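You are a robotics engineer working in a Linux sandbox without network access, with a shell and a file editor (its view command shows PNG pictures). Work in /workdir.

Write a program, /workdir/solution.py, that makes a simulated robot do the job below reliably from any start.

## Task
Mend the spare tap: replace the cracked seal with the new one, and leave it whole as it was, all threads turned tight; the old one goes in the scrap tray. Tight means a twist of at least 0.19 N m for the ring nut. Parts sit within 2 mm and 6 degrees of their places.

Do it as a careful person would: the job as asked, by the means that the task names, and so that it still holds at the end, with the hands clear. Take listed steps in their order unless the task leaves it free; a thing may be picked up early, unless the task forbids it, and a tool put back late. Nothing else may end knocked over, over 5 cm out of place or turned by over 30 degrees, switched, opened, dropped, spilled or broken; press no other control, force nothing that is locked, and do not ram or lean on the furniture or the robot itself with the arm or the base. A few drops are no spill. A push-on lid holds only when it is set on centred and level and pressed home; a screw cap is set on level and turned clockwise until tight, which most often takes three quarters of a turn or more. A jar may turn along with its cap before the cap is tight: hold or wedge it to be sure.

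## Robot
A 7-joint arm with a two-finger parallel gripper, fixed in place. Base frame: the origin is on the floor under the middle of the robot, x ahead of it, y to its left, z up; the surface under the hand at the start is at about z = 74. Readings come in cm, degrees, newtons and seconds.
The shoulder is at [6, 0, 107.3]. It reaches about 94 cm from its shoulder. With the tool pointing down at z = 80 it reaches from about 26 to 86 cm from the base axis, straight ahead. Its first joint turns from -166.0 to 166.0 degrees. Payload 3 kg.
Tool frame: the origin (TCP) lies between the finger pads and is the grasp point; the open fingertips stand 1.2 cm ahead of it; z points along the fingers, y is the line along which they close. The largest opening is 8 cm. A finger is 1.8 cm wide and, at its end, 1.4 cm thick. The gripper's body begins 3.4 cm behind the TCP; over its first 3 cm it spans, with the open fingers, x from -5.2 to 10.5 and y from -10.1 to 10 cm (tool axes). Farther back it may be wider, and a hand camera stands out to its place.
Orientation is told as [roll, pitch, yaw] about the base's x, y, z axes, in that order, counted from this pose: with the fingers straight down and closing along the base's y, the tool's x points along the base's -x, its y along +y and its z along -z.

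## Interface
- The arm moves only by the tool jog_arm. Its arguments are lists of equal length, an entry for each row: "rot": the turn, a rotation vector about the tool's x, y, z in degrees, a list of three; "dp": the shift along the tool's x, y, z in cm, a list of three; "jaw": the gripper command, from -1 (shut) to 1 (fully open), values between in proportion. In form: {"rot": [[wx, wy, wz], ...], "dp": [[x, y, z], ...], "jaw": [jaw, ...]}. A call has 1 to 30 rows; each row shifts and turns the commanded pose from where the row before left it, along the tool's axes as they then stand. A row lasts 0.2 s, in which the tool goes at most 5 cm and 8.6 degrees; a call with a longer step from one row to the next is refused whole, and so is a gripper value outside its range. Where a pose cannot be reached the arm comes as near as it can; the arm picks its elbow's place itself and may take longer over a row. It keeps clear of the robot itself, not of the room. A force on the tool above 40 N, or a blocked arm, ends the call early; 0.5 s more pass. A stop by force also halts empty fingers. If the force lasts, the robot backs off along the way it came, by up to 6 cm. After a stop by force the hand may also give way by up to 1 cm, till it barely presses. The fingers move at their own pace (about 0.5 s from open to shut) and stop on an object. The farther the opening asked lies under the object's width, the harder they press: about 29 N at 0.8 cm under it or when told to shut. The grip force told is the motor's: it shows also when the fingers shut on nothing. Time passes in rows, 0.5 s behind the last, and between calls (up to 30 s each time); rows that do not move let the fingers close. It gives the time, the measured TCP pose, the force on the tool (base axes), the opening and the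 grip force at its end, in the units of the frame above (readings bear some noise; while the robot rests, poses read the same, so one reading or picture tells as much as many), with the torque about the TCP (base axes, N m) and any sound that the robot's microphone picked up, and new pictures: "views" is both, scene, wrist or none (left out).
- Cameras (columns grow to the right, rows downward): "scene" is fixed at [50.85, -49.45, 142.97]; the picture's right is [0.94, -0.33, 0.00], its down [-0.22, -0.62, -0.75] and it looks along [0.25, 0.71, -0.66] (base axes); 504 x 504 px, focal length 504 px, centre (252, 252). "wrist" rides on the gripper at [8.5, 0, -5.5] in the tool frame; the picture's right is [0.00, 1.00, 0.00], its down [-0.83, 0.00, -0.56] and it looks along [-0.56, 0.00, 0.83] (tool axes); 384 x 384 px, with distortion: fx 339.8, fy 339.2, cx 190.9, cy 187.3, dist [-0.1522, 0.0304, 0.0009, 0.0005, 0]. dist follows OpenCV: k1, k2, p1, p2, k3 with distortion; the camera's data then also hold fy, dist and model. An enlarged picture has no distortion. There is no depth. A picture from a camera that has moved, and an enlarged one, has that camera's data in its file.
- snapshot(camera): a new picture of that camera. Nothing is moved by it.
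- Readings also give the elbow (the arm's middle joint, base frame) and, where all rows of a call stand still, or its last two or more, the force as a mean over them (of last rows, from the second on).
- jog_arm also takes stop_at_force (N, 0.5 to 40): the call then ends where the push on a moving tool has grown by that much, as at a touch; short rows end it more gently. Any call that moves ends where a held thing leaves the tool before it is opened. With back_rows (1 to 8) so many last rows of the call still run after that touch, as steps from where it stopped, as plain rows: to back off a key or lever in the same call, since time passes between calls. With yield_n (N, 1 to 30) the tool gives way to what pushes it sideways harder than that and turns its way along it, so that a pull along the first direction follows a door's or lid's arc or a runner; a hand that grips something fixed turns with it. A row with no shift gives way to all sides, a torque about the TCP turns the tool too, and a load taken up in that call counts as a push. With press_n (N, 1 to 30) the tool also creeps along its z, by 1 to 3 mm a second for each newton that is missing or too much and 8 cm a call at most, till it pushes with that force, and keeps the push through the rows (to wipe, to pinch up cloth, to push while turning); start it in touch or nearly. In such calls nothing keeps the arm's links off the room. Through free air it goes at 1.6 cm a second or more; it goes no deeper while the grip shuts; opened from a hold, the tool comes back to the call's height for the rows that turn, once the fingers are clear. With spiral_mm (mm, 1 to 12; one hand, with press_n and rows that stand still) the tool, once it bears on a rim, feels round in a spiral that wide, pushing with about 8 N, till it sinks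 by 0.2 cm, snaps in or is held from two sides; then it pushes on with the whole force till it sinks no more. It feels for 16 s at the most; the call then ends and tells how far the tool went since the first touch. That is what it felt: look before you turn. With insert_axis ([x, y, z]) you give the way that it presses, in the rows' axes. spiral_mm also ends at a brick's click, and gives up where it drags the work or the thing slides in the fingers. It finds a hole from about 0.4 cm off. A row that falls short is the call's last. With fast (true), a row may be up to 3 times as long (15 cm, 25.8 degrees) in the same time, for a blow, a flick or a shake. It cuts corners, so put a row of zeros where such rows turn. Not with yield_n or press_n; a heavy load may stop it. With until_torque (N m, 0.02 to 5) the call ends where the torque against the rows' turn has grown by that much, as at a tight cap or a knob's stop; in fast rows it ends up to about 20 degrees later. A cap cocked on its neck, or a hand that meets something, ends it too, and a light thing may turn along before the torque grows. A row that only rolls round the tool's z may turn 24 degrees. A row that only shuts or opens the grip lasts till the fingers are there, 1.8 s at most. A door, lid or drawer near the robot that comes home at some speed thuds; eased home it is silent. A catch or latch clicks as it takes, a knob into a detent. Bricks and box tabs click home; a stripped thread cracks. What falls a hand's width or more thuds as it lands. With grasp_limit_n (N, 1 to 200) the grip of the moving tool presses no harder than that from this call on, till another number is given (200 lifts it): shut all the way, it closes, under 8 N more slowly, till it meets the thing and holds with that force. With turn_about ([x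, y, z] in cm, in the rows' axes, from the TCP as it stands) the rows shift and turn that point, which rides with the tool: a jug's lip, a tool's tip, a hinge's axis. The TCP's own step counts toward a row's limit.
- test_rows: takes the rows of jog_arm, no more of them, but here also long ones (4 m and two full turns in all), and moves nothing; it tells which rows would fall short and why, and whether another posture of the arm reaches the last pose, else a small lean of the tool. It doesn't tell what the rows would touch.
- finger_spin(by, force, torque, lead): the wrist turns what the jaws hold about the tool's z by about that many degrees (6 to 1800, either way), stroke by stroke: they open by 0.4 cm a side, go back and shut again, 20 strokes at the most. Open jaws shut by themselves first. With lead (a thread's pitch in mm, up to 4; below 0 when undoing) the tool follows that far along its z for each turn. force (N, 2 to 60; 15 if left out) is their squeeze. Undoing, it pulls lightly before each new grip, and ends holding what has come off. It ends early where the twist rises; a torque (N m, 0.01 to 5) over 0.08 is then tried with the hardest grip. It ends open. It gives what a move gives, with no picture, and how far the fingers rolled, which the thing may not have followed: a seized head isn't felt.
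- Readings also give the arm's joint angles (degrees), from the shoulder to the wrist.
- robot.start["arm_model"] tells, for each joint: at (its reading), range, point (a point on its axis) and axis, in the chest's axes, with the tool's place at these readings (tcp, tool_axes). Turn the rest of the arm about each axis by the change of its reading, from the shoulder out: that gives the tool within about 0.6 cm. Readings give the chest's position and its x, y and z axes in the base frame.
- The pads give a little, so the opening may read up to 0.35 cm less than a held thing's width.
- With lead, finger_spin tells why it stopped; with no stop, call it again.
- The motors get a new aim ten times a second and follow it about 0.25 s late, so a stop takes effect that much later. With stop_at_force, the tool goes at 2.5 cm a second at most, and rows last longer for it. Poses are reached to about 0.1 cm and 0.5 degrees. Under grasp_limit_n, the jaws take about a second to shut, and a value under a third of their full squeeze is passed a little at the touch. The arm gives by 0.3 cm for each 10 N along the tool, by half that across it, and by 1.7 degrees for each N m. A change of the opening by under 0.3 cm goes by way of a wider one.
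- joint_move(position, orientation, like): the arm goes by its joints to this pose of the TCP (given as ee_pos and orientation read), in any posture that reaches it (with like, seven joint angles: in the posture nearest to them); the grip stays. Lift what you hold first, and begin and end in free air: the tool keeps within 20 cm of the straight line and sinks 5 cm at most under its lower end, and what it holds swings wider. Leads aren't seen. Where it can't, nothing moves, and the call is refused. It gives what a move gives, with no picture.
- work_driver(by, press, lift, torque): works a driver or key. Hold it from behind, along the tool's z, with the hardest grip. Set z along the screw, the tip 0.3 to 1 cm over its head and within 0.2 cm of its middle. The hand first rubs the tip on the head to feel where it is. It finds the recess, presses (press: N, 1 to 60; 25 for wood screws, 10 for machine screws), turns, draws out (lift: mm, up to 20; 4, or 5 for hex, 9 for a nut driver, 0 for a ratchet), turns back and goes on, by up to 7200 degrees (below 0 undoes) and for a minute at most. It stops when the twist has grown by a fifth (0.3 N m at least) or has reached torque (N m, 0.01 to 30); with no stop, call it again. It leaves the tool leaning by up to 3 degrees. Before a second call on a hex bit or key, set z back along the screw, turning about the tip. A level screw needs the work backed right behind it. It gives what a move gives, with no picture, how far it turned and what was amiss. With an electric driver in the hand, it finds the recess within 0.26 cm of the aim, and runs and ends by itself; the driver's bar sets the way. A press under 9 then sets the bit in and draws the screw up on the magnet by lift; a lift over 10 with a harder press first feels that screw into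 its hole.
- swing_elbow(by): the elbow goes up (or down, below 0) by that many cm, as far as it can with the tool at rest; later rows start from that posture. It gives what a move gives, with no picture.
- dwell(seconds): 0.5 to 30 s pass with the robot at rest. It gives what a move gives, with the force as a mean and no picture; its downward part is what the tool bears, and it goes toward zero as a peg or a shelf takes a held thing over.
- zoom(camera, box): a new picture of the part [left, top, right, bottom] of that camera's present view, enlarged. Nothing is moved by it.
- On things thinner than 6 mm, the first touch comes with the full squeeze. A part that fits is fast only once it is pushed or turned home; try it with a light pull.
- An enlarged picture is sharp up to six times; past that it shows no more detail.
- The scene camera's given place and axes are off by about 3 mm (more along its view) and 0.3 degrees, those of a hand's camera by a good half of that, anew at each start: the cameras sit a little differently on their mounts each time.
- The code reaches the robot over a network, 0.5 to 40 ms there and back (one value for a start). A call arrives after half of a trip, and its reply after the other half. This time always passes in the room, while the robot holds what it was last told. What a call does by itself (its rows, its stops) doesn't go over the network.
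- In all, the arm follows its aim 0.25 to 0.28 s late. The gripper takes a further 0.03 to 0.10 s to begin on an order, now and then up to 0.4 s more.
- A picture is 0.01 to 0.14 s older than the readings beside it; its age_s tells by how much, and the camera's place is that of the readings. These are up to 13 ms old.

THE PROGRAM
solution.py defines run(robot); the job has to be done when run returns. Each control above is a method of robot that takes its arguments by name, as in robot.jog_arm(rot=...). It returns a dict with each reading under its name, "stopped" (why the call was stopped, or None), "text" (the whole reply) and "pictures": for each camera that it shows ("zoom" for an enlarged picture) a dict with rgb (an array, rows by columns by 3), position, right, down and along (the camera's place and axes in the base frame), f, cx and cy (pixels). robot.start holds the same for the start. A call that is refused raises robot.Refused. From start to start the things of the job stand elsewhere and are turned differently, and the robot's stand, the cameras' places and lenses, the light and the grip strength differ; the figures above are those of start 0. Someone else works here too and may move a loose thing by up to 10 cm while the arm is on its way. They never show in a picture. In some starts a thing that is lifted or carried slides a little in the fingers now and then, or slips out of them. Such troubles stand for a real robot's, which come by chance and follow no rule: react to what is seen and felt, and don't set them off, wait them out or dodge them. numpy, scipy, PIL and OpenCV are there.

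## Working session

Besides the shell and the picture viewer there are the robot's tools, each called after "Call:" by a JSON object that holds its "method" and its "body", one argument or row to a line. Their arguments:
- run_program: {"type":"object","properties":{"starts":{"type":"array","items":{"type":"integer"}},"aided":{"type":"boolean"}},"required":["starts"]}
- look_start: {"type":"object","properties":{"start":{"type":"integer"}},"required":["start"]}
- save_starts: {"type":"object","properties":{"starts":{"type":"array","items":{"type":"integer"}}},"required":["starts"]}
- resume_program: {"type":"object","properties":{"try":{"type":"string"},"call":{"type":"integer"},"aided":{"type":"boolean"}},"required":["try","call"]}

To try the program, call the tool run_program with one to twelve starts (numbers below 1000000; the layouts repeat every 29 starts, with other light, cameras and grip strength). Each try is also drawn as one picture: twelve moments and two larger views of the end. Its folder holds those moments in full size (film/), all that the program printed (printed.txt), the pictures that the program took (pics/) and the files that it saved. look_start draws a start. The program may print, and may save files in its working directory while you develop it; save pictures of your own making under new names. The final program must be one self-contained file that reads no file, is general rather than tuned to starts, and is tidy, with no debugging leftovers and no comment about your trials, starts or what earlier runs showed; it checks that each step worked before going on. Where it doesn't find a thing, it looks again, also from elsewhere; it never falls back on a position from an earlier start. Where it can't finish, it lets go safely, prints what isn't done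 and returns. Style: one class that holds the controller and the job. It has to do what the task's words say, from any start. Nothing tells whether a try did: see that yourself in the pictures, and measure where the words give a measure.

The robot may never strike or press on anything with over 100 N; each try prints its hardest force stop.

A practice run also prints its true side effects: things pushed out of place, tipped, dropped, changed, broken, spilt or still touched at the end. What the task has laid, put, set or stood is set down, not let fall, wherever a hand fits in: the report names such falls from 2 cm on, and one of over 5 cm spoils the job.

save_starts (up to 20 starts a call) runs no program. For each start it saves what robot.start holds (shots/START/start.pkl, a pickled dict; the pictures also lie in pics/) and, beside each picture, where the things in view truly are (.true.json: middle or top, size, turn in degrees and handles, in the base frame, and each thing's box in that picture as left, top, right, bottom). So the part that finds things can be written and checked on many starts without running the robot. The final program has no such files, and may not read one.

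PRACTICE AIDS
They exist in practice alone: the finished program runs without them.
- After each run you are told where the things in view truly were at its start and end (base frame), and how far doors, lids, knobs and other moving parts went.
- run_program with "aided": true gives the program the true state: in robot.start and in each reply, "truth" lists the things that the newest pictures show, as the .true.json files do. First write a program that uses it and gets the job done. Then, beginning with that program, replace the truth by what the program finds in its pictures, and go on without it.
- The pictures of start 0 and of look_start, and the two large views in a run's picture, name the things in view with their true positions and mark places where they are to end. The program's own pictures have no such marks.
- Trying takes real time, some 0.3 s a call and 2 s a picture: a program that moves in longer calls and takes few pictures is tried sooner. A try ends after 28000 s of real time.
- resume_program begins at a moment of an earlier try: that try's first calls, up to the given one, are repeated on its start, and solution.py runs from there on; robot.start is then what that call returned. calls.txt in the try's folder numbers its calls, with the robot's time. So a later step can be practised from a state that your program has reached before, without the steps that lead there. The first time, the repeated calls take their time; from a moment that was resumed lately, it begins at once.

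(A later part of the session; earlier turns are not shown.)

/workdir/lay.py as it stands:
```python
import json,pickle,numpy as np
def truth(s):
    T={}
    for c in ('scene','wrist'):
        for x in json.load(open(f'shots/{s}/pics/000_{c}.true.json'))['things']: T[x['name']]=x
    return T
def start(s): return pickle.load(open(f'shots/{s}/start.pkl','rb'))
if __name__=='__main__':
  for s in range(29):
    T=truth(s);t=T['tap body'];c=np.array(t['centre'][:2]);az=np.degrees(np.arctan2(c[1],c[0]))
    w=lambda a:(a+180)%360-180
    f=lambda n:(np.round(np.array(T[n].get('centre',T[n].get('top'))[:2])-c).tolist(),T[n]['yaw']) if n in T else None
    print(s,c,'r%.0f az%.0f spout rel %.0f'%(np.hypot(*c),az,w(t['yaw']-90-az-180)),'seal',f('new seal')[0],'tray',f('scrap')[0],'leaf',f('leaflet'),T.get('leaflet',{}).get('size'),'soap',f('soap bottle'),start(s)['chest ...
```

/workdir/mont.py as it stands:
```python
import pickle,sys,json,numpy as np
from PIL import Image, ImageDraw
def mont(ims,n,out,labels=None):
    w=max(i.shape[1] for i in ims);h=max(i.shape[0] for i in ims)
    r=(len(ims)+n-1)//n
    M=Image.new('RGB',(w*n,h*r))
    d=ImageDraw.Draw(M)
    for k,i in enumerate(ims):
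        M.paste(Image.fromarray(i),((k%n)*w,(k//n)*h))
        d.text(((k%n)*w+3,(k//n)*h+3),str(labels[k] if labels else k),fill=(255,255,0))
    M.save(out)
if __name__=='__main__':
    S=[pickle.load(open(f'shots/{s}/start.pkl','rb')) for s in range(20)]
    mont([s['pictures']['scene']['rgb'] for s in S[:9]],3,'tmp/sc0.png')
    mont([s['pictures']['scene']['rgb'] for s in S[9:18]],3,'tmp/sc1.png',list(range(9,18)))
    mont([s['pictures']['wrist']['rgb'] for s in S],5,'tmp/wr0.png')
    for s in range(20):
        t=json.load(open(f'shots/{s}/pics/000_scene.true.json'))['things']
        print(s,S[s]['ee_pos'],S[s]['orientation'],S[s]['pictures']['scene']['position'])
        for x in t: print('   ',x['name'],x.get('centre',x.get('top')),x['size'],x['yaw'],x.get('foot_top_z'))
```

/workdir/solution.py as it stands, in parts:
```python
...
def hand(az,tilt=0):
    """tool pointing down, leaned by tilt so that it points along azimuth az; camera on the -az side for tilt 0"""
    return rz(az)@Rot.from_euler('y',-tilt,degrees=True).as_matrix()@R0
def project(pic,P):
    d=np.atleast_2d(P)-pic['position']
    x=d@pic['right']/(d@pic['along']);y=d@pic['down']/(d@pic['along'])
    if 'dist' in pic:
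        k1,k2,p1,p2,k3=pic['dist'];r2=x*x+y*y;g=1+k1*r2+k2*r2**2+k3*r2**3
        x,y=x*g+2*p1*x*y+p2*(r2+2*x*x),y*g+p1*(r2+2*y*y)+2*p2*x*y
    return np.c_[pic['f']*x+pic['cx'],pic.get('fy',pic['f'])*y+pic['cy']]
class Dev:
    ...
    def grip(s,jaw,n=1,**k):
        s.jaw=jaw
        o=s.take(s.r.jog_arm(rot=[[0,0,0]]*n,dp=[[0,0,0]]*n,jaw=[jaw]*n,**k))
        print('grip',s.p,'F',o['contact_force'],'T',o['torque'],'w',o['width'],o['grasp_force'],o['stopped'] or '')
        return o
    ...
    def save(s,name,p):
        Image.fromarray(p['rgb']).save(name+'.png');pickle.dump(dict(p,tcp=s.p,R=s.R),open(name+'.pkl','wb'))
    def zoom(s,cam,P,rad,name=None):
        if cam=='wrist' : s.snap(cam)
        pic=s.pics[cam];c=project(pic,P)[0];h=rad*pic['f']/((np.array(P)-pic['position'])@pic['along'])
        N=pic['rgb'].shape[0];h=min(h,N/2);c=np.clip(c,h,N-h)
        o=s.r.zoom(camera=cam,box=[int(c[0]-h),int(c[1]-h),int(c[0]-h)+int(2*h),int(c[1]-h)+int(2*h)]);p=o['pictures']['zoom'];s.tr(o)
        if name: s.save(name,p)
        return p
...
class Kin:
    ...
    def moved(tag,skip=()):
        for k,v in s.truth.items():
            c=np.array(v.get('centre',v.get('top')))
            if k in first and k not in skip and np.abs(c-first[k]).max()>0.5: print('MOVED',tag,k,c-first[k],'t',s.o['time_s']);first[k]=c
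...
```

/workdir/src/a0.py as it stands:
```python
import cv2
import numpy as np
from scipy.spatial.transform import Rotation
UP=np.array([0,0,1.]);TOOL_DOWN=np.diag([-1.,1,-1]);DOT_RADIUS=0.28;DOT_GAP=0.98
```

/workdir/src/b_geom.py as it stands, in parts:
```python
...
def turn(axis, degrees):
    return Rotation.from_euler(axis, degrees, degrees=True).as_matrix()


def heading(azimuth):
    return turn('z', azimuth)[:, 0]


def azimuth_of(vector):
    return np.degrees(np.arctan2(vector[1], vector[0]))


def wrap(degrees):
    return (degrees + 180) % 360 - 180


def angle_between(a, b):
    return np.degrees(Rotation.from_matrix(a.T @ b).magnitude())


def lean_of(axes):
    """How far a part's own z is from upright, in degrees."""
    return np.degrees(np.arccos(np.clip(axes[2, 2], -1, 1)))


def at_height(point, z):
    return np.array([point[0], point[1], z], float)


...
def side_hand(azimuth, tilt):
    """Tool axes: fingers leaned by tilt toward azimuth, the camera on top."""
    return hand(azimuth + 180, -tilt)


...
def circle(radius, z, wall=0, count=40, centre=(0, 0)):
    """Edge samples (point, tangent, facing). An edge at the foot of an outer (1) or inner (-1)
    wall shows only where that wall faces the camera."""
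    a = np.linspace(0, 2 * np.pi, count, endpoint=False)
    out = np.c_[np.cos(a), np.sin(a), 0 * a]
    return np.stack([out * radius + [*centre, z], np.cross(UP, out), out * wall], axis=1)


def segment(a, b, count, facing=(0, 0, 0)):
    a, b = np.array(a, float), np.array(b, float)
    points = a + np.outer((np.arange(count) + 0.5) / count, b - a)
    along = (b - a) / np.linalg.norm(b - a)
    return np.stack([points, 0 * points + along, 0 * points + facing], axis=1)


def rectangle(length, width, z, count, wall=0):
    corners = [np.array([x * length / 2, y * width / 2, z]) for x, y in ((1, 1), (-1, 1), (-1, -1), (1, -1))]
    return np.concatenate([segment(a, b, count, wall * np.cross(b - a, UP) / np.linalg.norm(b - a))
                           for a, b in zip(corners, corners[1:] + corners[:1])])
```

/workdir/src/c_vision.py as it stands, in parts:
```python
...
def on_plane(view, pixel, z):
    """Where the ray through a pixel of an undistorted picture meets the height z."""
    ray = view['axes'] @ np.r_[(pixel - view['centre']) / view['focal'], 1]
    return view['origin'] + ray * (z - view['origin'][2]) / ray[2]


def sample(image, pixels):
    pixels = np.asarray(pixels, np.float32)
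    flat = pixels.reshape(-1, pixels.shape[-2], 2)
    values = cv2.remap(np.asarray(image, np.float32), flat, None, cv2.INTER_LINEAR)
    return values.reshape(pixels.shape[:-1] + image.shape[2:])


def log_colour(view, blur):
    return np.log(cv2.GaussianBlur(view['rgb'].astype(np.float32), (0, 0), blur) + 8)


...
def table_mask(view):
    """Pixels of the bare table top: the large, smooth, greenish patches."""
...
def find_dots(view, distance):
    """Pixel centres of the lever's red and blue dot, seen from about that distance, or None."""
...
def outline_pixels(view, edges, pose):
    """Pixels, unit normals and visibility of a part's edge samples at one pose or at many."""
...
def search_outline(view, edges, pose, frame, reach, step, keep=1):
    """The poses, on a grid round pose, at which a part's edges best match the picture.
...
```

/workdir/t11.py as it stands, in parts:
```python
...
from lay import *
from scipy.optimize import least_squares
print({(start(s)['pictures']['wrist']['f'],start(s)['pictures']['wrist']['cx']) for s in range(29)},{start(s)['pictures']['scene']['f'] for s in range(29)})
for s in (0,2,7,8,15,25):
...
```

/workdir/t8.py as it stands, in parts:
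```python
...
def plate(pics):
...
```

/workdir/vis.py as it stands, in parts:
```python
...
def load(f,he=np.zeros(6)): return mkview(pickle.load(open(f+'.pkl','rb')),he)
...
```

View /workdir/tmp/a.png

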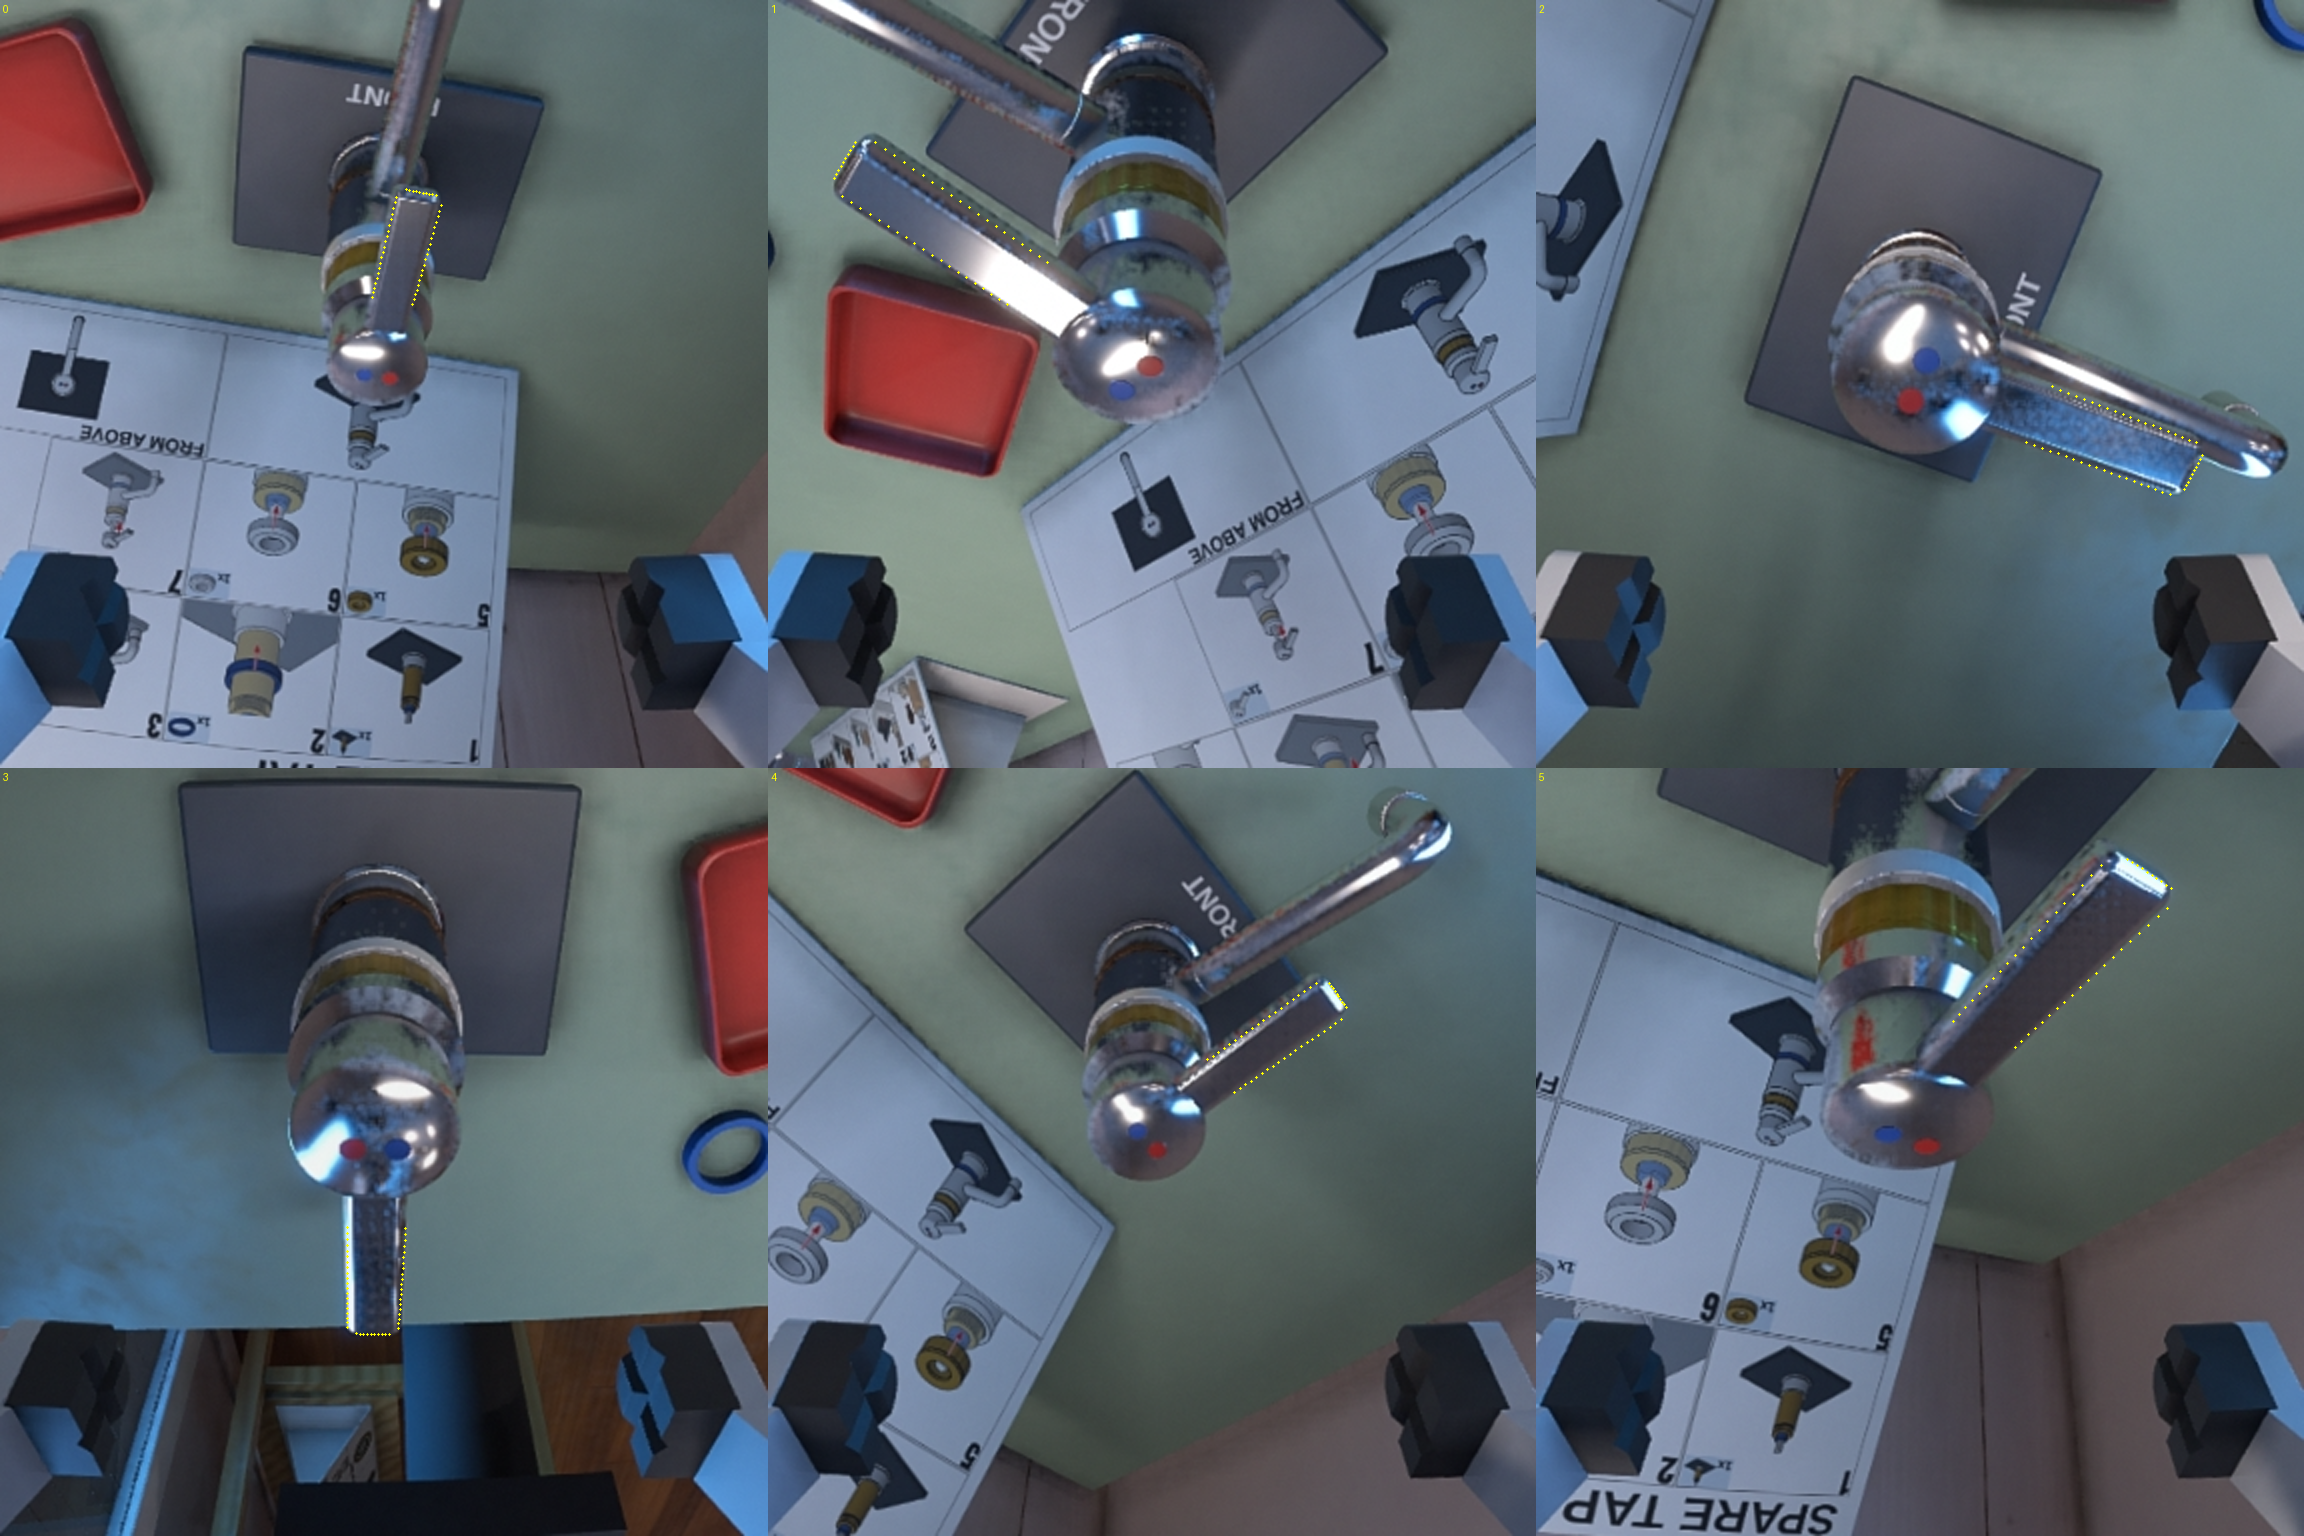

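```bash
cd /workdir
cat > src/a_head.py <<'E'
"""Mends the spare tap: strips it down to the cracked seal, swaps the seal and builds it up again.

Lengths are in cm, angles in degrees. A pose is a pair (origin, axes) in the base frame; a part's
origin is the middle of its underside and its x runs along its handle or pipe.
"""
import cv2
import numpy as np
from scipy.spatial.transform import Rotation

UP = np.array([0.0, 0.0, 1.0])
LEVEL = np.eye(3)
TOOL_DOWN = np.diag([-1.0, 1.0, -1.0])
CAMERA = np.array([8.5, 0.0, -5.5])             # the hand camera's place in the tool frame
SIGHT = np.array([-0.5627, 0.0, 0.8266])        # and the way it looks
TABLE_GUESS = 74.0
CELL = 0.5                                      # of the room map
GRID = np.arange(-100, 110, CELL)


E
cat > src/d_parts.py <<'E'
# ---------------------------------------------------------------- the things of the job

# Heights over the table.
PLATE_TOP, SHAFT_TOP, CARTRIDGE_TOP, STEM_TOP, DOTS_TOP = 1.2, 12.7, 14.0, 16.4, 17.6
DOT_RADIUS, DOT_GAP = 0.28, 1.0
PITCH = 0.15                                    # of the nut's thread
TIGHT = 0.19                                    # N m

PLATE = rectangle(12, 16, PLATE_TOP - 0.1, 25)
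CORE = np.concatenate([circle(1.05, CARTRIDGE_TOP - 0.05), rectangle(0.88, 0.88, STEM_TOP - 0.03, 8)])
TRAY = rectangle(13, 11, 2.45, 20)
RING = np.concatenate([circle(2.55, 1), circle(2.08, 1), circle(2.55, 0, 1), circle(2.05, 0, -1)])
DOTS = np.concatenate([circle(DOT_RADIUS, 2.8, 0, 24, (0, side * DOT_GAP / 2)) for side in (-1, 1)])
HANDLE = np.concatenate([segment((2.5, side * 0.72, 2.2), (7.3, side * 0.72, 2.2), 14) for side in (-1, 1)]
                        + [segment((7.5, -0.5, 2.1), (7.5, 0.5, 2.1), 8)])
PIPE = np.concatenate([segment((3.5, y, 2.8), (12, y, 4.8), 12) for y in (-0.85, -0.6, 0.6, 0.85)])


def raised(edges, z):
    return edges + np.array([[0, 0, z], [0, 0, 0], [0, 0, 0]])


# seat: height of the underside on the tap; entry: where it first fits closely on the way down;
# grasp: the TCP in the part's frame; width, squeeze: opening and force of the grip;
# face: radius and height of the top; warmth: bounds on log(red / blue) of that top;
# boxes: (from x, to x, half width, top) for the room map.
PARTS = {
    'lever': dict(seat=14.8, entry=16.4, grasp=(0, 0, 1.6), width=3.95, squeeze=25,
                  edges=np.concatenate([circle(1.97, 2.35), circle(2.0, 0, 1)]), face=(1.4, 2.6), warmth=(-0.9, 0.5),
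                  boxes=[(-2, 2, 2, 2.8), (0, 7.6, 0.8, 2.5)]),
    'cover': dict(seat=13.2, entry=14.0, grasp=(0, 0, 1.4), width=4.65, squeeze=20,
                  edges=np.concatenate([circle(1.89, 1.4), circle(1.16, 1.4), circle(2.35, 0.8, 1), circle(2.35, 0, 1)]),
                  face=(1.5, 1.4), warmth=(-0.9, 0.5), boxes=[(-2.4, 2.4, 2.4, 1.4)]),
    'nut': dict(seat=11.5, entry=12.8, grasp=(0, 0, 1.85), width=4.65, squeeze=25,
                edges=np.concatenate([circle(2.35, 1.7), circle(1.2, 1.7), circle(2.35, 0, 1)]),
                face=(1.8, 1.7), warmth=(0.55, 4), boxes=[(-2.4, 2.4, 2.4, 1.7)]),
    'spout': dict(seat=5.5, entry=12.7, grasp=(5, 0, 3.8), width=1.87, squeeze=200,
                  edges=raised(RING, 5), face=(2.3, 6), warmth=(-0.7, 0.5),
                  boxes=[(-2.6, 2.6, 2.6, 6), (0, 15, 1.2, 6.6)]),
    'old seal': dict(seat=4.5, entry=12.7, grasp=(-0.21, 0, 1.56), width=5.05, squeeze=12,
                     edges=RING, face=(2.3, 1), warmth=(0.1, 1.6), boxes=[(-2.6, 2.6, 2.6, 1)]),
    'new seal': dict(seat=4.5, entry=12.7, grasp=(-0.21, 0, 1.68), width=5.05, squeeze=10,
                     edges=RING, face=(2.3, 1), warmth=(-4, -0.45), boxes=[(-2.6, 2.6, 2.6, 1)]),
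}
BOXES = dict({name: part['boxes'] for name, part in PARTS.items()},
             body=[(-6, 6, 8, PLATE_TOP), (-2.6, 2.6, 2.6, STEM_TOP)], tray=[(-6.6, 6.6, 5.6, 2.5)])

# Views of the lever's dots that tie the camera to the tool: the hand's turn from the arm's
# bearing, its lean outward and sideways, and the dots' place in the tool frame.
CALIBRATION_VIEWS = [(0, 10, 0, (-5, 0, 15)), (-50, 0, 0, (-7, 0, 6.5)), (-15, 25, 0, (5.5, 0, 8)),
                     (25, 5, 20, (1, 5, 7.5)), (65, 5, -20, (1, -5, 7.5)), (105, 25, 0, (-3, 0, 7)),
                     (150, 0, 0, (5.5, 0, 7)), (130, 0, 0, (0, 0, 5.5))]


def hand_points(opening):
    """Points on the skin of the fingers, gripper body, camera and wrist, in the tool frame."""
    half = opening / 2
    points = [(x, side * y, z) for x in (-0.9, 0.9) for side in (-1, 1)
              for y, z in ((half, 1.2), (half + 1.4, 1.2), (half + 1.6, -0.6), (half + 2.6, -2.5))]
    points += [(side * x, y, z) for side in (-1, 1) for y in np.linspace(-10, 10, 11) for x, z in ((1.7, -3.3), (3, -9))]
    points += [(x, y, z) for y in (-1.6, 1.6)
               for x, z in ((-2.9, -4.5), (-5.2, -4.5), (-5.2, -8.4), (5, -7.5), (7.5, -6.2), (9.3, -4.9), (11, -7.1))]
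    points += [(r * np.cos(a), r * np.sin(a), z) for r, z in ((5, -13), (6, -18), (7, -24))
               for a in np.arange(8) * np.pi / 4]
    return np.array(points, float)


def footprint(name):
    """Points that cover a thing's ground plan, in its own frame."""
    return np.array([(x, y, 0.0) for start, end, half, _ in BOXES[name]
                     for x in np.linspace(start, end, 2 + int((end - start) / 2.5)) for y in (-half, 0, half)])


def cells(points):
    """Room map indices of points."""
    index = np.clip(np.round((np.asarray(points)[..., :2] - GRID[0]) / CELL).astype(int), 0, len(GRID) - 1)
    return index[..., 0], index[..., 1]


def fill_hull(image, points, value):
    rows, columns = cells(points)
    patch = cv2.fillConvexPoly(np.zeros(image.shape, np.uint8), cv2.convexHull(np.c_[columns, rows].astype(np.int32)), 1)
    return np.where(patch > 0, np.maximum(image, value), image)


def distance_from(mask):
    """Signed distance of each map cell from the masked ones."""
    outside, inside = (cv2.distanceTransform(m.astype(np.uint8), cv2.DIST_L2, 5) for m in (~mask, mask))
    return np.clip(outside - inside, -200, 200) * CELL


def to_map(view, image, z):
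    """An image of the view's size, laid on the room map at height z."""
    points = np.stack(np.broadcast_arrays(GRID[:, None], GRID[None, :], z), axis=-1)
    ahead = (points - view['origin']) @ view['axes'][:, 2] > 1
    return sample(image, project(view, points)) * ahead


def best_rectangles(mask, bare, length, width, count):
    """Centres, turns and scores of the rectangles that the mask fills and the bare table surrounds."""
    mask, bare = mask[::2, ::2].astype(np.float32), bare[::2, ::2].astype(np.float32)
    offsets = np.stack(np.meshgrid(*[np.arange(-15, 16) * 2 * CELL] * 2, indexing='ij'), axis=-1)
    angles, scores = np.arange(0, 180, 6), []

    def mean_over(image, kernel):
        return cv2.filter2D(image, -1, (kernel / kernel.sum()).astype(np.float32))

    for angle in angles:
        beyond = np.max(abs(offsets @ turn('z', angle)[:2, :2]) - [length / 2, width / 2], axis=-1)
        filled = mean_over(mask, np.clip(0.5 - beyond, 0, 1)) - mean_over(mask, (beyond > 0.3) & (beyond < 2.5))
        scores.append(filled * (0.2 + mean_over(bare, (beyond > 1) & (beyond < 5))))
    x, y = np.meshgrid(GRID[::2], GRID[::2], indexing='ij')
    scores, found = np.array(scores) * (np.hypot(x, y) < 95), []
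    for _ in range(count):
        k, i, j = np.unravel_index(scores.argmax(), scores.shape)
        found.append((np.array([x[i, j], y[i, j]]), angles[k], scores[k, i, j]))
        scores *= np.hypot(x - x[i, j], y - y[i, j]) > 10
    return found


E
cat > src/e_class.py <<'E'
# ---------------------------------------------------------------- the robot at work

class TapMender:
    """Drives the arm and does the job. A step that goes wrong raises RuntimeError; the hand is
    then emptied safely and the step begins again by looking where things are."""

    def __init__(self, robot):
        self.robot = robot
        model, chest = robot.start['arm_model'], np.array(robot.start['chest position'])
        self.home = np.radians(model['at'])
        self.limits = np.radians(model['range'])
        self.joint_points = np.array(model['point']) + chest
        self.joint_axes = np.array(model['axis']) / np.linalg.norm(model['axis'], axis=1, keepdims=True)
        self.home_tool = np.array(model['tcp']) + chest, Rotation.from_matrix(np.transpose(model['tool_axes'])).as_matrix()
        self.shoulder = self.joint_points[0]

        self.table = TABLE_GUESS
        self.mount = np.zeros(6)        # the hand camera's shift and turn from its given place
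        self.offsets = []               # the TCP as the camera's place gives it, less the TCP as read
        self.offset = np.zeros(3)
        self.jaw = 1.0
        self.poses = {}                 # where the things were last seen or put
        self.held = None                # the name of the thing in the hand
        self.in_hand = None             # its pose in the tool frame
        self.bare = None                # map cells seen as bare table
        self.strange = None             # heights of the things that are not of this job
        self.read(robot.start)

    # ---- arm model

    def forward(self, joints):
        """The tool's pose, and a point on each joint's axis and its direction."""
        spin, shift, points, axes = LEVEL, np.zeros(3), [], []
        turns = Rotation.from_rotvec(self.joint_axes * (joints - self.home)[:, None]).as_matrix()
        for point, axis, step in zip(self.joint_points, self.joint_axes, turns):
            points.append(spin @ point + shift)
            axes.append(spin @ axis)
            shift, spin = shift + spin @ (point - step @ point), spin @ step
        return spin @ self.home_tool[0] + shift, spin @ self.home_tool[1], np.array(points), np.array(axes)

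    def solve(self, p, R, seed):
        """(strain, joints) for a tool pose, starting from the seed posture; strain is infinite if there is none."""
        joints, middle, half = np.array(seed), self.limits.mean(axis=1), np.ptp(self.limits, axis=1) / 2
        for count in range(60):
            tcp, axes, points, directions = self.forward(joints)
            error = np.r_[(p - tcp) / 30, Rotation.from_matrix(R @ axes.T).as_rotvec()]
            if count >= 25 and abs(error).max() < 1e-3:
                low_wrist = max(0, self.table + 11 - points[5, 2])
                return np.sum(((joints - middle) / half) ** 8) + 0.2 * joints[2] ** 2 + 0.2 * low_wrist, joints
            jacobian = np.r_[np.cross(directions, tcp - points).T / 30, directions.T]
            inverse = jacobian.T @ np.linalg.inv(jacobian @ jacobian.T + 1e-3 * np.eye(6))
            ease = -0.4 * ((joints - middle) / half) ** 7
            ease[2] -= 0.15 * joints[2]
            step = inverse @ error + (count < 25) * (ease - inverse @ jacobian @ ease)
            joints = np.clip(joints + step * 0.4 / max(0.4, abs(step).max()), *self.limits.T)
        return np.inf, joints

    def posture(self, p, R):
        """The least strained posture for a tool pose."""
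        wrists = ((0, -150), (0, -45), (0, 60), (-100, -40), (100, 30))
        seeds = [np.radians([self.bearing(p), 25, 0, 105, roll, 55, twist]) for roll, twist in wrists]
        return min((self.solve(p, R, seed) for seed in seeds), key=lambda found: found[0])

    def bearing(self, point):
        return azimuth_of(point - self.shoulder)

    # ---- motion

    def read(self, reply):
        self.reply = reply
        self.p = np.array(reply['ee_pos']) + self.offset
        self.R = turn('xyz', reply['orientation']) @ TOOL_DOWN
        self.joints = np.radians(reply['joint angles'])
        self.width = reply['width']

    def jog(self, spins, shifts, **options):
        """Runs rows, in as many calls as they need. Returns whether they all ran."""
        for first in range(0, len(spins), 30):
            rot, dp = (np.array(rows[first:first + 30], float).tolist() for rows in (spins, shifts))
            self.read(self.robot.jog_arm(rot=rot, dp=dp, jaw=[self.jaw] * len(rot), **options))
            self.check_grip()
            if self.reply['stopped']:
                return False
        return True

    def check_grip(self):
        if self.held and self.width < PARTS[self.held]['width'] - 0.7:
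            name, self.poses[self.held] = self.held, self.held_pose()
            self.held = None
            raise RuntimeError(f'the {name} left the fingers')

    def rest(self, rows=3):
        self.jog(np.zeros((rows, 3)), np.zeros((rows, 3)))

    def line(self, p, R, step, spin=8.0, eased=True, rest=0, **options):
        """A straight move, at most step cm a row. Returns whether it ran to its end."""
        shift, rotvec = p - self.p, Rotation.from_matrix(self.R.T @ R).as_rotvec(degrees=True)
        count = max(1, int(np.ceil(max(np.linalg.norm(shift) / step, np.linalg.norm(rotvec) / spin) * (1.5 if eased else 1))))
        done = np.linspace(0, 1, count + 1)
        if eased:
            done = done * done * (3 - 2 * done)
        axes = self.R @ Rotation.from_rotvec(np.outer(done, rotvec), degrees=True).as_matrix()
        parts = np.r_[np.diff(done), np.zeros(rest)][:, None]
        shifts = np.r_[shift @ axes[:-1], np.zeros((rest, 3))]
        return self.jog(rotvec * parts, shifts * parts, **options)

    def move(self, p, R, step=4.5, **options):
        if not self.line(p, R, step, **options):
            raise RuntimeError(f"the arm was stopped on its way ({self.reply['stopped']})")

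    def settle(self, p, R):
        """Takes up what is left of the way to a pose."""
        for _ in range(4):
            if abs(self.p - p).max() < 0.035 and angle_between(self.R, R) < 0.3:
                return
            self.move(p, R, 2.0)
        if np.linalg.norm(self.p - p) > 0.4 or angle_between(self.R, R) > 2.5:
            raise RuntimeError('the arm cannot reach its place')

    def feel(self, p, R, force, step=0.5):
        """Moves slowly and stops at a touch. Returns whether there was one."""
        return not self.line(p, R, step, eased=False, stop_at_force=force)

    def rise(self, z):
        if self.p[2] < z - 0.5:
            self.move(at_height(self.p, z), self.R, 3.0 if self.held else 4.5)

    def travel(self, p, R):
        """Takes the tool over the top of everything and straight down to a pose."""
        swing = angle_between(self.R, R)
        if np.linalg.norm((p - self.p)[:2]) > 1.5 or swing > 10:
            if not (self.held is None or swing > 70 and self.held != 'spout') or not self.swing_over(p, R):
                cruise = self.table + (22.5 if self.held == 'spout' else 21.5)
                self.rise(cruise)
                self.move(at_height(p, max(p[2], cruise)), R, 3.5 if self.held else 4.5)
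        self.move(p, R, rest=2)

    def swing_over(self, p, R):
        """Goes by the joints to a good posture high over p. Returns whether it could."""
        self.rise(self.table + 25)
        for height in self.table + np.array([25, 29, 33]):
            top = at_height(p, max(p[2], height))
            strain, joints = self.posture(top, R)
            if strain == np.inf:
                return False
            path = [self.forward(q)[:2] for q in np.linspace(self.joints, joints, 15)]
            if min((hand_points(8) @ axes.T + tcp)[:, 2].min() for tcp, axes in path) > self.table + DOTS_TOP + 2.5:
                break
            self.rise(height + 4)
        orientation = Rotation.from_matrix(R @ TOOL_DOWN).as_euler('xyz', degrees=True)
        try:
            self.read(self.robot.joint_move(position=(top - self.offset).tolist(), orientation=orientation.tolist(),
                                            like=np.degrees(joints).tolist()))
        except self.robot.Refused:
            return False
        self.check_grip()
        if self.reply['stopped']:
            raise RuntimeError(f"the arm was stopped on its way ({self.reply['stopped']})")
        return True

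    def open(self, opening=8.0):
        self.held, self.jaw = None, min(1.0, opening / 4 - 1)
        if abs(self.width - opening) > 0.15:
            self.rest(1)

    def squeeze(self, force):
        self.jaw = -1.0
        self.jog([(0, 0, 0)], [(0, 0, 0)], grasp_limit_n=force)

    # ---- looking

    def view(self, picture, on_hand=True):
        """A picture with its camera, the hand camera's mount being allowed for."""
        origin = np.array(picture['position'], float)
        axes = Rotation.from_matrix(np.transpose([picture['right'], picture['down'], picture['along']])).as_matrix()
        view = dict(rgb=picture['rgb'], origin=origin, axes=axes, dist=picture.get('dist', np.zeros(5)),
                    focal=np.array([picture['f'], picture.get('fy', picture['f'])]),
                    centre=np.array([picture['cx'], picture['cy']]))
        return self.remounted(view, self.mount) if on_hand else view

    @staticmethod
    def remounted(view, mount):
        return dict(view, origin=view['origin'] + view['axes'] @ mount[:3],
                    axes=view['axes'] @ Rotation.from_rotvec(mount[3:], degrees=True).as_matrix())

    def hand_view(self, reply, kind):
        picture = reply['pictures'][kind]
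        self.offsets.append(picture['position'] - self.R @ CAMERA - self.reply['ee_pos'])
        self.offset = np.median(self.offsets, axis=0)
        self.read(self.reply)
        return self.view(picture)

    def photo(self):
        return self.hand_view(self.robot.snapshot(camera='wrist'), 'wrist')

    def close_up(self, point, radius):
        """An enlarged picture of the hand camera round a point."""
        axes = self.R @ np.transpose([(0, 1, 0), np.cross(SIGHT, (0, 1, 0)), SIGHT])
        camera = dict(self.view(self.robot.start['pictures']['wrist']), origin=self.p + self.R @ CAMERA, axes=axes)
        size = len(camera['rgb'])
        half = int(np.clip(radius * camera['focal'][0] / np.linalg.norm(point - camera['origin']), size / 12, size / 2))
        x, y = np.clip(project(camera, point), half, size - half).astype(int).tolist()
        return self.hand_view(self.robot.zoom(camera='wrist', box=[x - half, y - half, x + half, y + half]), 'zoom')

    def look_from(self, point, distance, swing=0.0):
        """Points the hand camera steeply at a point, from that far."""
        for tilt, aside in ((-15, swing), (0, swing), (15, swing / 2), (30, 0)):
            R = hand(self.bearing(point) + aside, tilt)
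            p = point - R @ (CAMERA + distance * SIGHT)
            p[2] = max(p[2], self.table + 25)
            if self.posture(p, R)[0] < 1 and (self.strange is None or self.clearance(p, R) > 2):
                break
        self.travel(p, R)

    # ---- the room

    def heights(self, without=()):
        """The room map: how high things stand over the table, cell by cell."""
        heights = self.strange
        for name, (origin, axes) in self.poses.items():
            if name != self.held and name not in without:
                for start, end, half, top in BOXES[name]:
                    corners = np.array([(x, y, z) for x in (start, end) for y in (-half, half) for z in (0, top)]) @ axes.T + origin
                    heights = fill_hull(heights, corners, corners[:, 2].max() - self.table)
        return heights

    def clearance(self, p, R, opening=8.0, without=()):
        """The sideways gap between the hand and the room, for one TCP place or for many."""
        skin, heights = hand_points(opening) @ R.T, self.heights(without)
        places = np.asarray(p)
        levels = np.floor(2 * (skin[:, 2] + places[..., 2].min() - self.table - 0.3)) / 2
        levels = np.clip(np.where(levels > 4, levels // 2 * 2, levels), 0, 40)
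        gaps = [distance_from(heights > level)[cells(places[..., None, :] + skin[levels == level])].min(axis=-1)
                for level in np.unique(levels)]
        return np.min(gaps, axis=0)

    def map_room(self, views):
        """Marks all that was never seen as bare table, and is no thing of the job, as tall."""
        bare = np.max([to_map(view, table_mask(view), self.table) for view in views], axis=0) > 0.5
        self.strange = np.zeros(bare.shape, np.float32)
        known = distance_from(self.heights() > 0) < 2.0
        labels = cv2.connectedComponents((bare | known).astype(np.uint8), connectivity=4)[1]
        top = labels == labels[cells(self.poses['body'][0])]
        places = np.stack(np.meshgrid(GRID, GRID, indexing='ij'), axis=-1)
        stand = circle(30, 0)[:, 0]
        air = (fill_hull(self.strange, np.r_[places[top], stand[:, :2]], 1) > 0) \
            & (distance_from(fill_hull(self.strange, places[top], 1) > 0) > -1.5)
        unknown = cv2.morphologyEx((~top & ~air).astype(np.uint8), cv2.MORPH_OPEN, np.ones((5, 5))) > 0
        self.bare = (top | ~air) & ~unknown
        self.strange = unknown * (11 - 1.2 * distance_from(unknown))

    def roomiest(self, choices, opening, without):
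        """Of some (cost, TCP, axes), the reachable one with the most room for the hand."""
        merits = [min(self.clearance(p, R, opening, without), 4) - cost for cost, p, R in choices]
        best = None
        for index in np.argsort(merits)[::-1]:
            if best and merits[index] < best[0]:
                break
            _, p, R = choices[index]
            merit = merits[index] - 2 * max(self.posture(p + lift * UP, R)[0] for lift in (0, 14))
            if merit > -np.inf and (not best or merit > best[0]):
                best = merit, p, R
        if not best:
            raise RuntimeError('the arm cannot reach its place')
        return best[1:]

    def slanted_grips(self, centre, tilt, reach):
        """Choices of a slanted hand with its TCP at reach (along the fingers' bearing, up) from centre."""
        for swing in np.arange(-165, 181, 15):
            azimuth = self.bearing(centre) + swing
            yield abs(wrap(swing + 50)) / 100, centre + reach[0] * heading(azimuth) + reach[1] * UP, side_hand(azimuth, tilt)

    def shaft_grip(self):
        """The nearly level hand that holds a seal in its seat."""
        choices = [choice for choice in self.slanted_grips(self.seat('old seal')[0], 70, (-0.47, 0.87))
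                   if choice[2][:2, 2] @ heading(self.bearing(choice[1]))[:2] > 0]
        return self.roomiest(choices, 8, ('body', 'spout', 'nut', 'cover', 'lever', 'old seal') * (self.held is None and self.on_tap('spout'))
                             + ('body', 'old seal', 'new seal'))

    def tray_grip(self):
        return self.roomiest(list(self.slanted_grips(self.poses['tray'][0], 35, (-0.3, 2.9))), 6.3, ('tray', 'old seal'))

    def table_grip(self, name, pose):
        """The tool pose that takes a part lying at pose."""
        origin, axes = pose
        grasp, azimuth = np.array(PARTS[name]['grasp'], float), azimuth_of(axes[:, 0])
        if name in ('lever', 'spout'):
            return origin + axes @ grasp, axes @ (hand(180) if name == 'lever' else hand(0, -16))
        if 'seal' in name:
            choices = list(self.slanted_grips(origin, 45, grasp[::2]))
        else:
            choices = [(abs(swing - 45) / 150, origin + grasp, hand(self.bearing(origin) + swing)) for swing in range(-45, 136, 15)]
        return self.roomiest(choices, self.opening(name), (name,))

    @staticmethod
    def opening(name):
        return min(8.0, PARTS[name]['width'] + (3.0 if name == 'spout' else 1.8))

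    def parking_place(self, name):
        """A pose on the bare table for the held part, out of the way of the hand's later work."""
        kept = self.heights()
        for p, R in self.kept_free:
            skin = hand_points(8) @ R.T + p
            kept = fill_hull(kept, skin[skin[:, 2] < self.table + BOXES[name][-1][3] + 2], 1)
        free = distance_from((kept > 0) | ~self.bare)
        axis, azimuth = self.poses['body'][0], azimuth_of(self.held_pose()[1][:, 0])
        spots = axis + np.array([(x, y, 0) for x in range(-44, 45, 2) for y in range(-44, 45, 2)])
        reach = np.linalg.norm((spots - self.shoulder)[:, :2], axis=1)
        spots, reach = (v[(reach > 38) & (reach < 76)] for v in (spots, reach))
        choices = []
        for swing in range(-60, 61, 20):
            axes = turn('z', azimuth + swing)
            p, R = self.tool_for((spots, axes))
            room = free[cells(spots[:, None] + footprint(name) @ axes.T)].min(axis=1)
            merit = np.minimum(room, 4) + np.minimum(self.clearance(p, R), 4) - 3 * self.solve(p[len(p) // 2], R, self.joints)[0].clip(0, 1) * 0 \
                - np.linalg.norm(spots - axis, axis=1) / 15 - abs(swing) / 80 - np.maximum(reach - 68, 0) / 6
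            choices += [(merit[i], spots[i], axes) for i in np.argsort(-merit)[:6] if room[i] > 1]
        scored = [(merit - 2 * self.solve(*self.tool_for((spot, axes)), self.joints)[0], spot, axes)
                  for merit, spot, axes in choices]
        merit, spot, axes = max(scored, key=lambda choice: choice[0], default=(-np.inf, None, None))
        if merit == -np.inf:
            raise RuntimeError(f'there is no room to lay the {name} down')
        return spot, axes
E
echo
```

```text
(no output)
```

```bash
cd /workdir && python3 - <<'E'
s=open('src/e_class.py').read()
i=s.index("    def shaft_grip(self):")
s=s[:i]+'''    def shaft_grip(self):
        """The nearly level hand that holds a seal in its seat."""
        choices = self.slanted_grips(self.seat('old seal')[0], 70, (-0.47, 0.87), range(-90, 91, 15))
        return self.roomiest(choices, 8, ('body',))

    def tray_grip(self):
        """The hand that lowers a seal, taken from its seat, into the tray."""
        return self.roomiest(self.slanted_grips(self.poses['tray'][0], 35, (-0.3, 2.9)), 6.3, ('tray',))

    def table_grip(self, name):
        """The tool pose that takes a part where it lies."""
        origin, axes = self.poses[name]
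        grasp = np.array(PARTS[name]['grasp'], float)
        if name in ('lever', 'spout'):
            return origin + axes @ grasp, axes @ (hand(180) if name == 'lever' else hand(0, -16))
        if 'seal' in name:
            choices = self.slanted_grips(origin, 45, grasp[::2])
        else:
            choices = [(abs(swing - 45) / 150, origin + grasp, hand(self.bearing(origin) + swing))
                       for swing in range(-45, 136, 15)]
        return self.roomiest(choices, self.opening(name), (name,))

    @staticmethod
    def opening(name):
        return PARTS[name]['width'] + (3.5 if name == 'spout' else 1.9)

    def parking_place(self):
        """A pose on the bare table for the held part, out of the way of the hand's work on the seals."""
        taken = self.heights()
        for p, R in self.kept_free:
            skin = hand_points(8) @ R.T + p
            taken = fill_hull(taken, skin[skin[:, 2] < self.table + BOXES[self.held][-1][3] + 2], 1)
        free = distance_from((taken > 0) | ~self.bare)
        axis, azimuth = self.poses['body'][0], azimuth_of(self.held_pose()[1][:, 0])
        spots = axis + np.array([(x, y, 0) for x in range(-44, 45, 2) for y in range(-44, 45, 2)])
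        reach = np.linalg.norm((spots - self.shoulder)[:, :2], axis=1)
        choices = []
        for swing in range(-60, 61, 20):
            axes = turn('z', azimuth + swing)
            room = free[cells(spots[:, None] + footprint(self.held) @ axes.T)].min(axis=1)
            merit = np.minimum(room, 4) + np.minimum(self.clearance(*self.tool_for((spots, axes))), 4) \\
                - np.linalg.norm(spots - axis, axis=1) / 15 - abs(swing) / 80 - np.maximum(abs(reach - 57) - 11, 0) / 4
            for index in np.argsort(-merit)[:4]:
                strain = self.solve(*self.tool_for((spots[index], axes)), self.joints)[0]
                if room[index] > 1 and strain < np.inf:
                    choices.append((merit[index] - 2 * strain, spots[index], axes))
        if not choices:
            raise RuntimeError(f'there is no room to lay the {self.held} down')
        return max(choices, key=lambda choice: choice[0])[1:]

    # ---- finding things

    def seat(self, name):
        origin, axes = self.poses['body']
        return origin + PARTS[name]['seat'] * UP, axes

    def on_tap(self, name):
        return np.linalg.norm((self.poses[name][0] - self.poses['body'][0])[:2]) < 1.5

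    def held_pose(self):
        return self.p + self.R @ self.in_hand[0], self.R @ self.in_hand[1]

    def tool_for(self, pose):
        """The tool pose that brings the held part to a pose."""
        R = pose[1] @ self.in_hand[1].T
        return pose[0] - R @ self.in_hand[0], R

    def spot(self, views):
        """The tray's likeliest pose and the tap's likeliest poses, roughly, from wide views."""
        bare = dark = red = 0
        for view in views:
            table, colour = table_mask(view), log_colour(view, 1.0)
            if table.any():
                r, g, b = np.moveaxis(colour - np.median(colour[table], axis=0), 2, 0)
                grey = (g < -0.25) & (abs(r - g - 0.1) < 0.3) & (abs(b - g - 0.15) < 0.3)
                bare = np.maximum(bare, to_map(view, table, self.table))
                dark = np.maximum(dark, to_map(view, grey, self.table + PLATE_TOP))
                red = np.maximum(red, to_map(view, (r - g > 0.6) & (g - b < 0.25), self.table + 1.5))
        tray = best_rectangles(red * (1 - bare), bare, 13, 11, 1)[0]
        plates = best_rectangles(dark * (1 - bare), bare, 12, 16, 4)
        plates.sort(key=lambda plate: max(0, np.linalg.norm(plate[0] - tray[0]) - 28) / 40 * (tray[2] > 0.2) - plate[2])
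        poses = [(at_height(centre, self.table), turn('z', angle)) for centre, angle, _ in [tray] + plates]
        return poses[0] if tray[2] > 0.2 else None, poses[1:]

    def overview(self, bearing, swings):
        """Pictures from high up round a bearing, and one of the fixed camera."""
        views = []
        for swing in swings:
            self.travel(at_height(self.shoulder + 40 * heading(bearing + swing), self.table + 50), hand(bearing + 0.9 * swing))
            views.append(self.photo())
        return views + [self.view(self.robot.snapshot(camera='scene')['pictures']['scene'], on_hand=False)]

    def find_tap(self):
        self.poses, self.strange = {}, None
        views = [self.view(self.robot.snapshot(camera='scene')['pictures']['scene'], on_hand=False), self.photo()]
        views = self.overview(self.bearing(self.spot(views)[1][0][0]), (20, -5, -32))
        tray, plates = self.spot(views)
        if tray is None:
            raise RuntimeError('the scrap tray is not to be seen')
        for (origin, _), swing in [(plate, swing) for plate in plates[:3] for swing in (0, 50)]:
            top = origin + DOTS_TOP * UP
            self.look_from(top, 24, swing)
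            lever = self.lever_from_dots(self.close_up(top, 7), origin + PARTS['lever']['seat'] * UP)
            if lever:
                break
        else:
            raise RuntimeError('the tap is not to be seen')
        self.poses = {'tray': tray, 'body': (at_height(lever[0], self.table), lever[1])}
        views.append(self.photo())
        self.calibrate()
        views.append(self.photo())
        self.poses.update({name: self.seat(name) for name in ('old seal', 'spout', 'nut', 'cover', 'lever')})
        self.track_plate(views[-1])
        self.survey = views

    def calibrate(self):
        """Finds the hand camera's mount and the height of the table from many views of the lever's dots."""
        origin, axes = self.poses['body']
        bearing, self.mount, sightings = self.bearing(origin), np.zeros(6), []
        dots = origin + np.array([(0, -DOT_GAP / 2, DOTS_TOP), (0, DOT_GAP / 2, DOTS_TOP)]) @ axes.T
        for swing, outward, sideways, place in CALIBRATION_VIEWS:
            R = turn('z', bearing) @ turn('xy', (sideways, -outward)) @ hand(swing)
            p = dots.mean(axis=0) - R @ place
            if self.posture(p, R)[0] > 1:
                continue
            self.move(p, R, rest=4)
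            view = self.close_up(dots.mean(axis=0), 2.2)
            pixels = find_dots(view, np.linalg.norm(dots[0] - view['origin']))
            if pixels is not None:
                sightings.append((view, pixels))
        if len(sightings) < 5:
            raise RuntimeError("the lever's dots were seen too seldom")

        def misfit(x):
            errors = [x[6:] / (0.2, 0.2, 0.5, 0.2, 0.2, 0.2), [(np.linalg.norm(x[:3] - x[3:6]) - DOT_GAP) / 0.01]]
            for view, pixels in sightings:
                off = project(self.remounted(view, x[6:]), x[:6].reshape(2, 3)) - pixels
                errors.append(off.ravel() * np.linalg.norm(x[:3] - view['origin']) / view['focal'][0] / 0.015)
            return np.concatenate(errors)

        fit = least_squares(misfit, np.r_[dots.ravel(), self.mount], loss='soft_l1', f_scale=2)
        if np.percentile(abs(fit.fun), 80) > 3:
            raise RuntimeError('the views of the lever do not agree')
        red, blue, self.mount = np.split(fit.x, [3, 6])
        self.table = (red[2] + blue[2]) / 2 - DOTS_TOP
        axes = turn('z', azimuth_of(blue - red) - 90)
        self.poses['body'] = at_height((red + blue) / 2 - LEVER_SAG * axes[:, 0], self.table), axes
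        self.calibration = fit

    def plan_room(self):
        """Finds the new seal, maps the room and keeps the places of the seals' moves free."""
        centre = self.poses['body'][0]
        self.poses['new seal'] = centre, LEVEL
        self.poses['new seal'] = self.search('new seal', self.survey[:3], centre, 46) or self.poses['new seal']
        self.map_room(self.survey)
        if self.on_tap('new seal'):
            self.hunt('new seal')
        self.kept_free = [self.shaft_grip(), self.tray_grip(), self.table_grip('new seal')]

    def track_plate(self, view):
        """Follows the tap if it has been pushed or turned. Returns whether its plate was seen."""
        old = self.poses['body']
        for reach, step in ((0.6, 0.15), (12, 0.4)):
            pose = search_outline(view, PLATE, old, LEVEL, (reach, reach, 0, 0, 0, 4 + reach), (step, step, 0, 0, 0, 2))[0]
            pose, share = fit_outline([view], PLATE, pose, LEVEL, (0.3, 0.3, 0, 0, 0, 2))
            if share > 0.5:
                self.shift_tap((pose[0] if np.linalg.norm(pose[0] - old[0]) > 0.4 else old[0], pose[1]))
                return True
        return False

    def shift_tap(self, pose):
        origin, axes = self.poses['body']
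        for name in [name for name in self.poses if self.on_tap(name)]:
            self.poses[name] = pose[0] + self.poses[name][0] - origin, pose[1] @ axes.T @ self.poses[name][1]

    def inspect_tap(self, azimuth=None):
        """Hovers over the tap, measures where it stands and returns a close picture of it."""
        for attempt in range(3):
            origin = self.poses['body'][0]
            R = hand(self.bearing(origin) + 45 - 50 * attempt if azimuth is None or attempt else azimuth)
            self.travel(origin + 23 * UP, R)
            if not self.track_plate(self.photo()):
                self.look_from(origin, 42, 30 * attempt)
                self.track_plate(self.photo())
            elif np.linalg.norm(self.poses['body'][0] - origin) < 2:
                body = self.poses['body']
                view = self.close_up(body[0] + (DOTS_TOP if self.on_tap('lever') else 12.5) * UP, 4.5)
                if not self.on_tap('lever'):
                    pose = search_outline(view, CORE, body, LEVEL, (0.4, 0.4, 0, 0, 0, 0), (0.05, 0.05, 0, 0, 0, 0))[0]
                    pose, share = fit_outline([view], CORE, pose, LEVEL, (0.2, 0.2, 0, 0, 0, 0))
                    if share > 0.4:
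                        self.shift_tap(pose)
                return view
        raise RuntimeError('the tap is not to be seen')

    def lever_from_dots(self, view, origin):
        """The pose of the lever, if its dots are seen, standing at the height of origin."""
        top = origin + 2.8 * UP
        pixels = find_dots(view, np.linalg.norm(top - view['origin']))
        if pixels is None:
            return None
        red, blue = (on_plane(view, pixel, top[2]) for pixel in pixels)
        if abs(np.linalg.norm(red - blue) - DOT_GAP) > 0.2:
            return None
        return at_height((red + blue) / 2, origin[2]), turn('z', azimuth_of(blue - red) - 90)

    @staticmethod
    def right_colour(name, view, pose):
        rim = circle(*PARTS[name]['face'])[:, 0] @ pose[1].T + pose[0]
        r, g, b = sample(log_colour(view, 0.7), project(view, rim)).T
        low, high = PARTS[name]['warmth']
        return np.mean((r - b > low) & (r - b < high) & (g - (r + b) / 2 < (0.6 if name == 'nut' else 0.06))) > 0.35

    def recognise(self, name, view, pose, reach=1.5, rise=0.0):
        """The pose of an upright part within reach sideways, and rise up or down, of pose; or None."""
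        if name == 'lever':
            found = self.lever_from_dots(view, pose[0])
            return found and fit_outline([view], np.r_[DOTS, HANDLE], found, LEVEL, (0.1, 0.1, 0, 0, 0, 2))[0]
        edges = PARTS[name]['edges']
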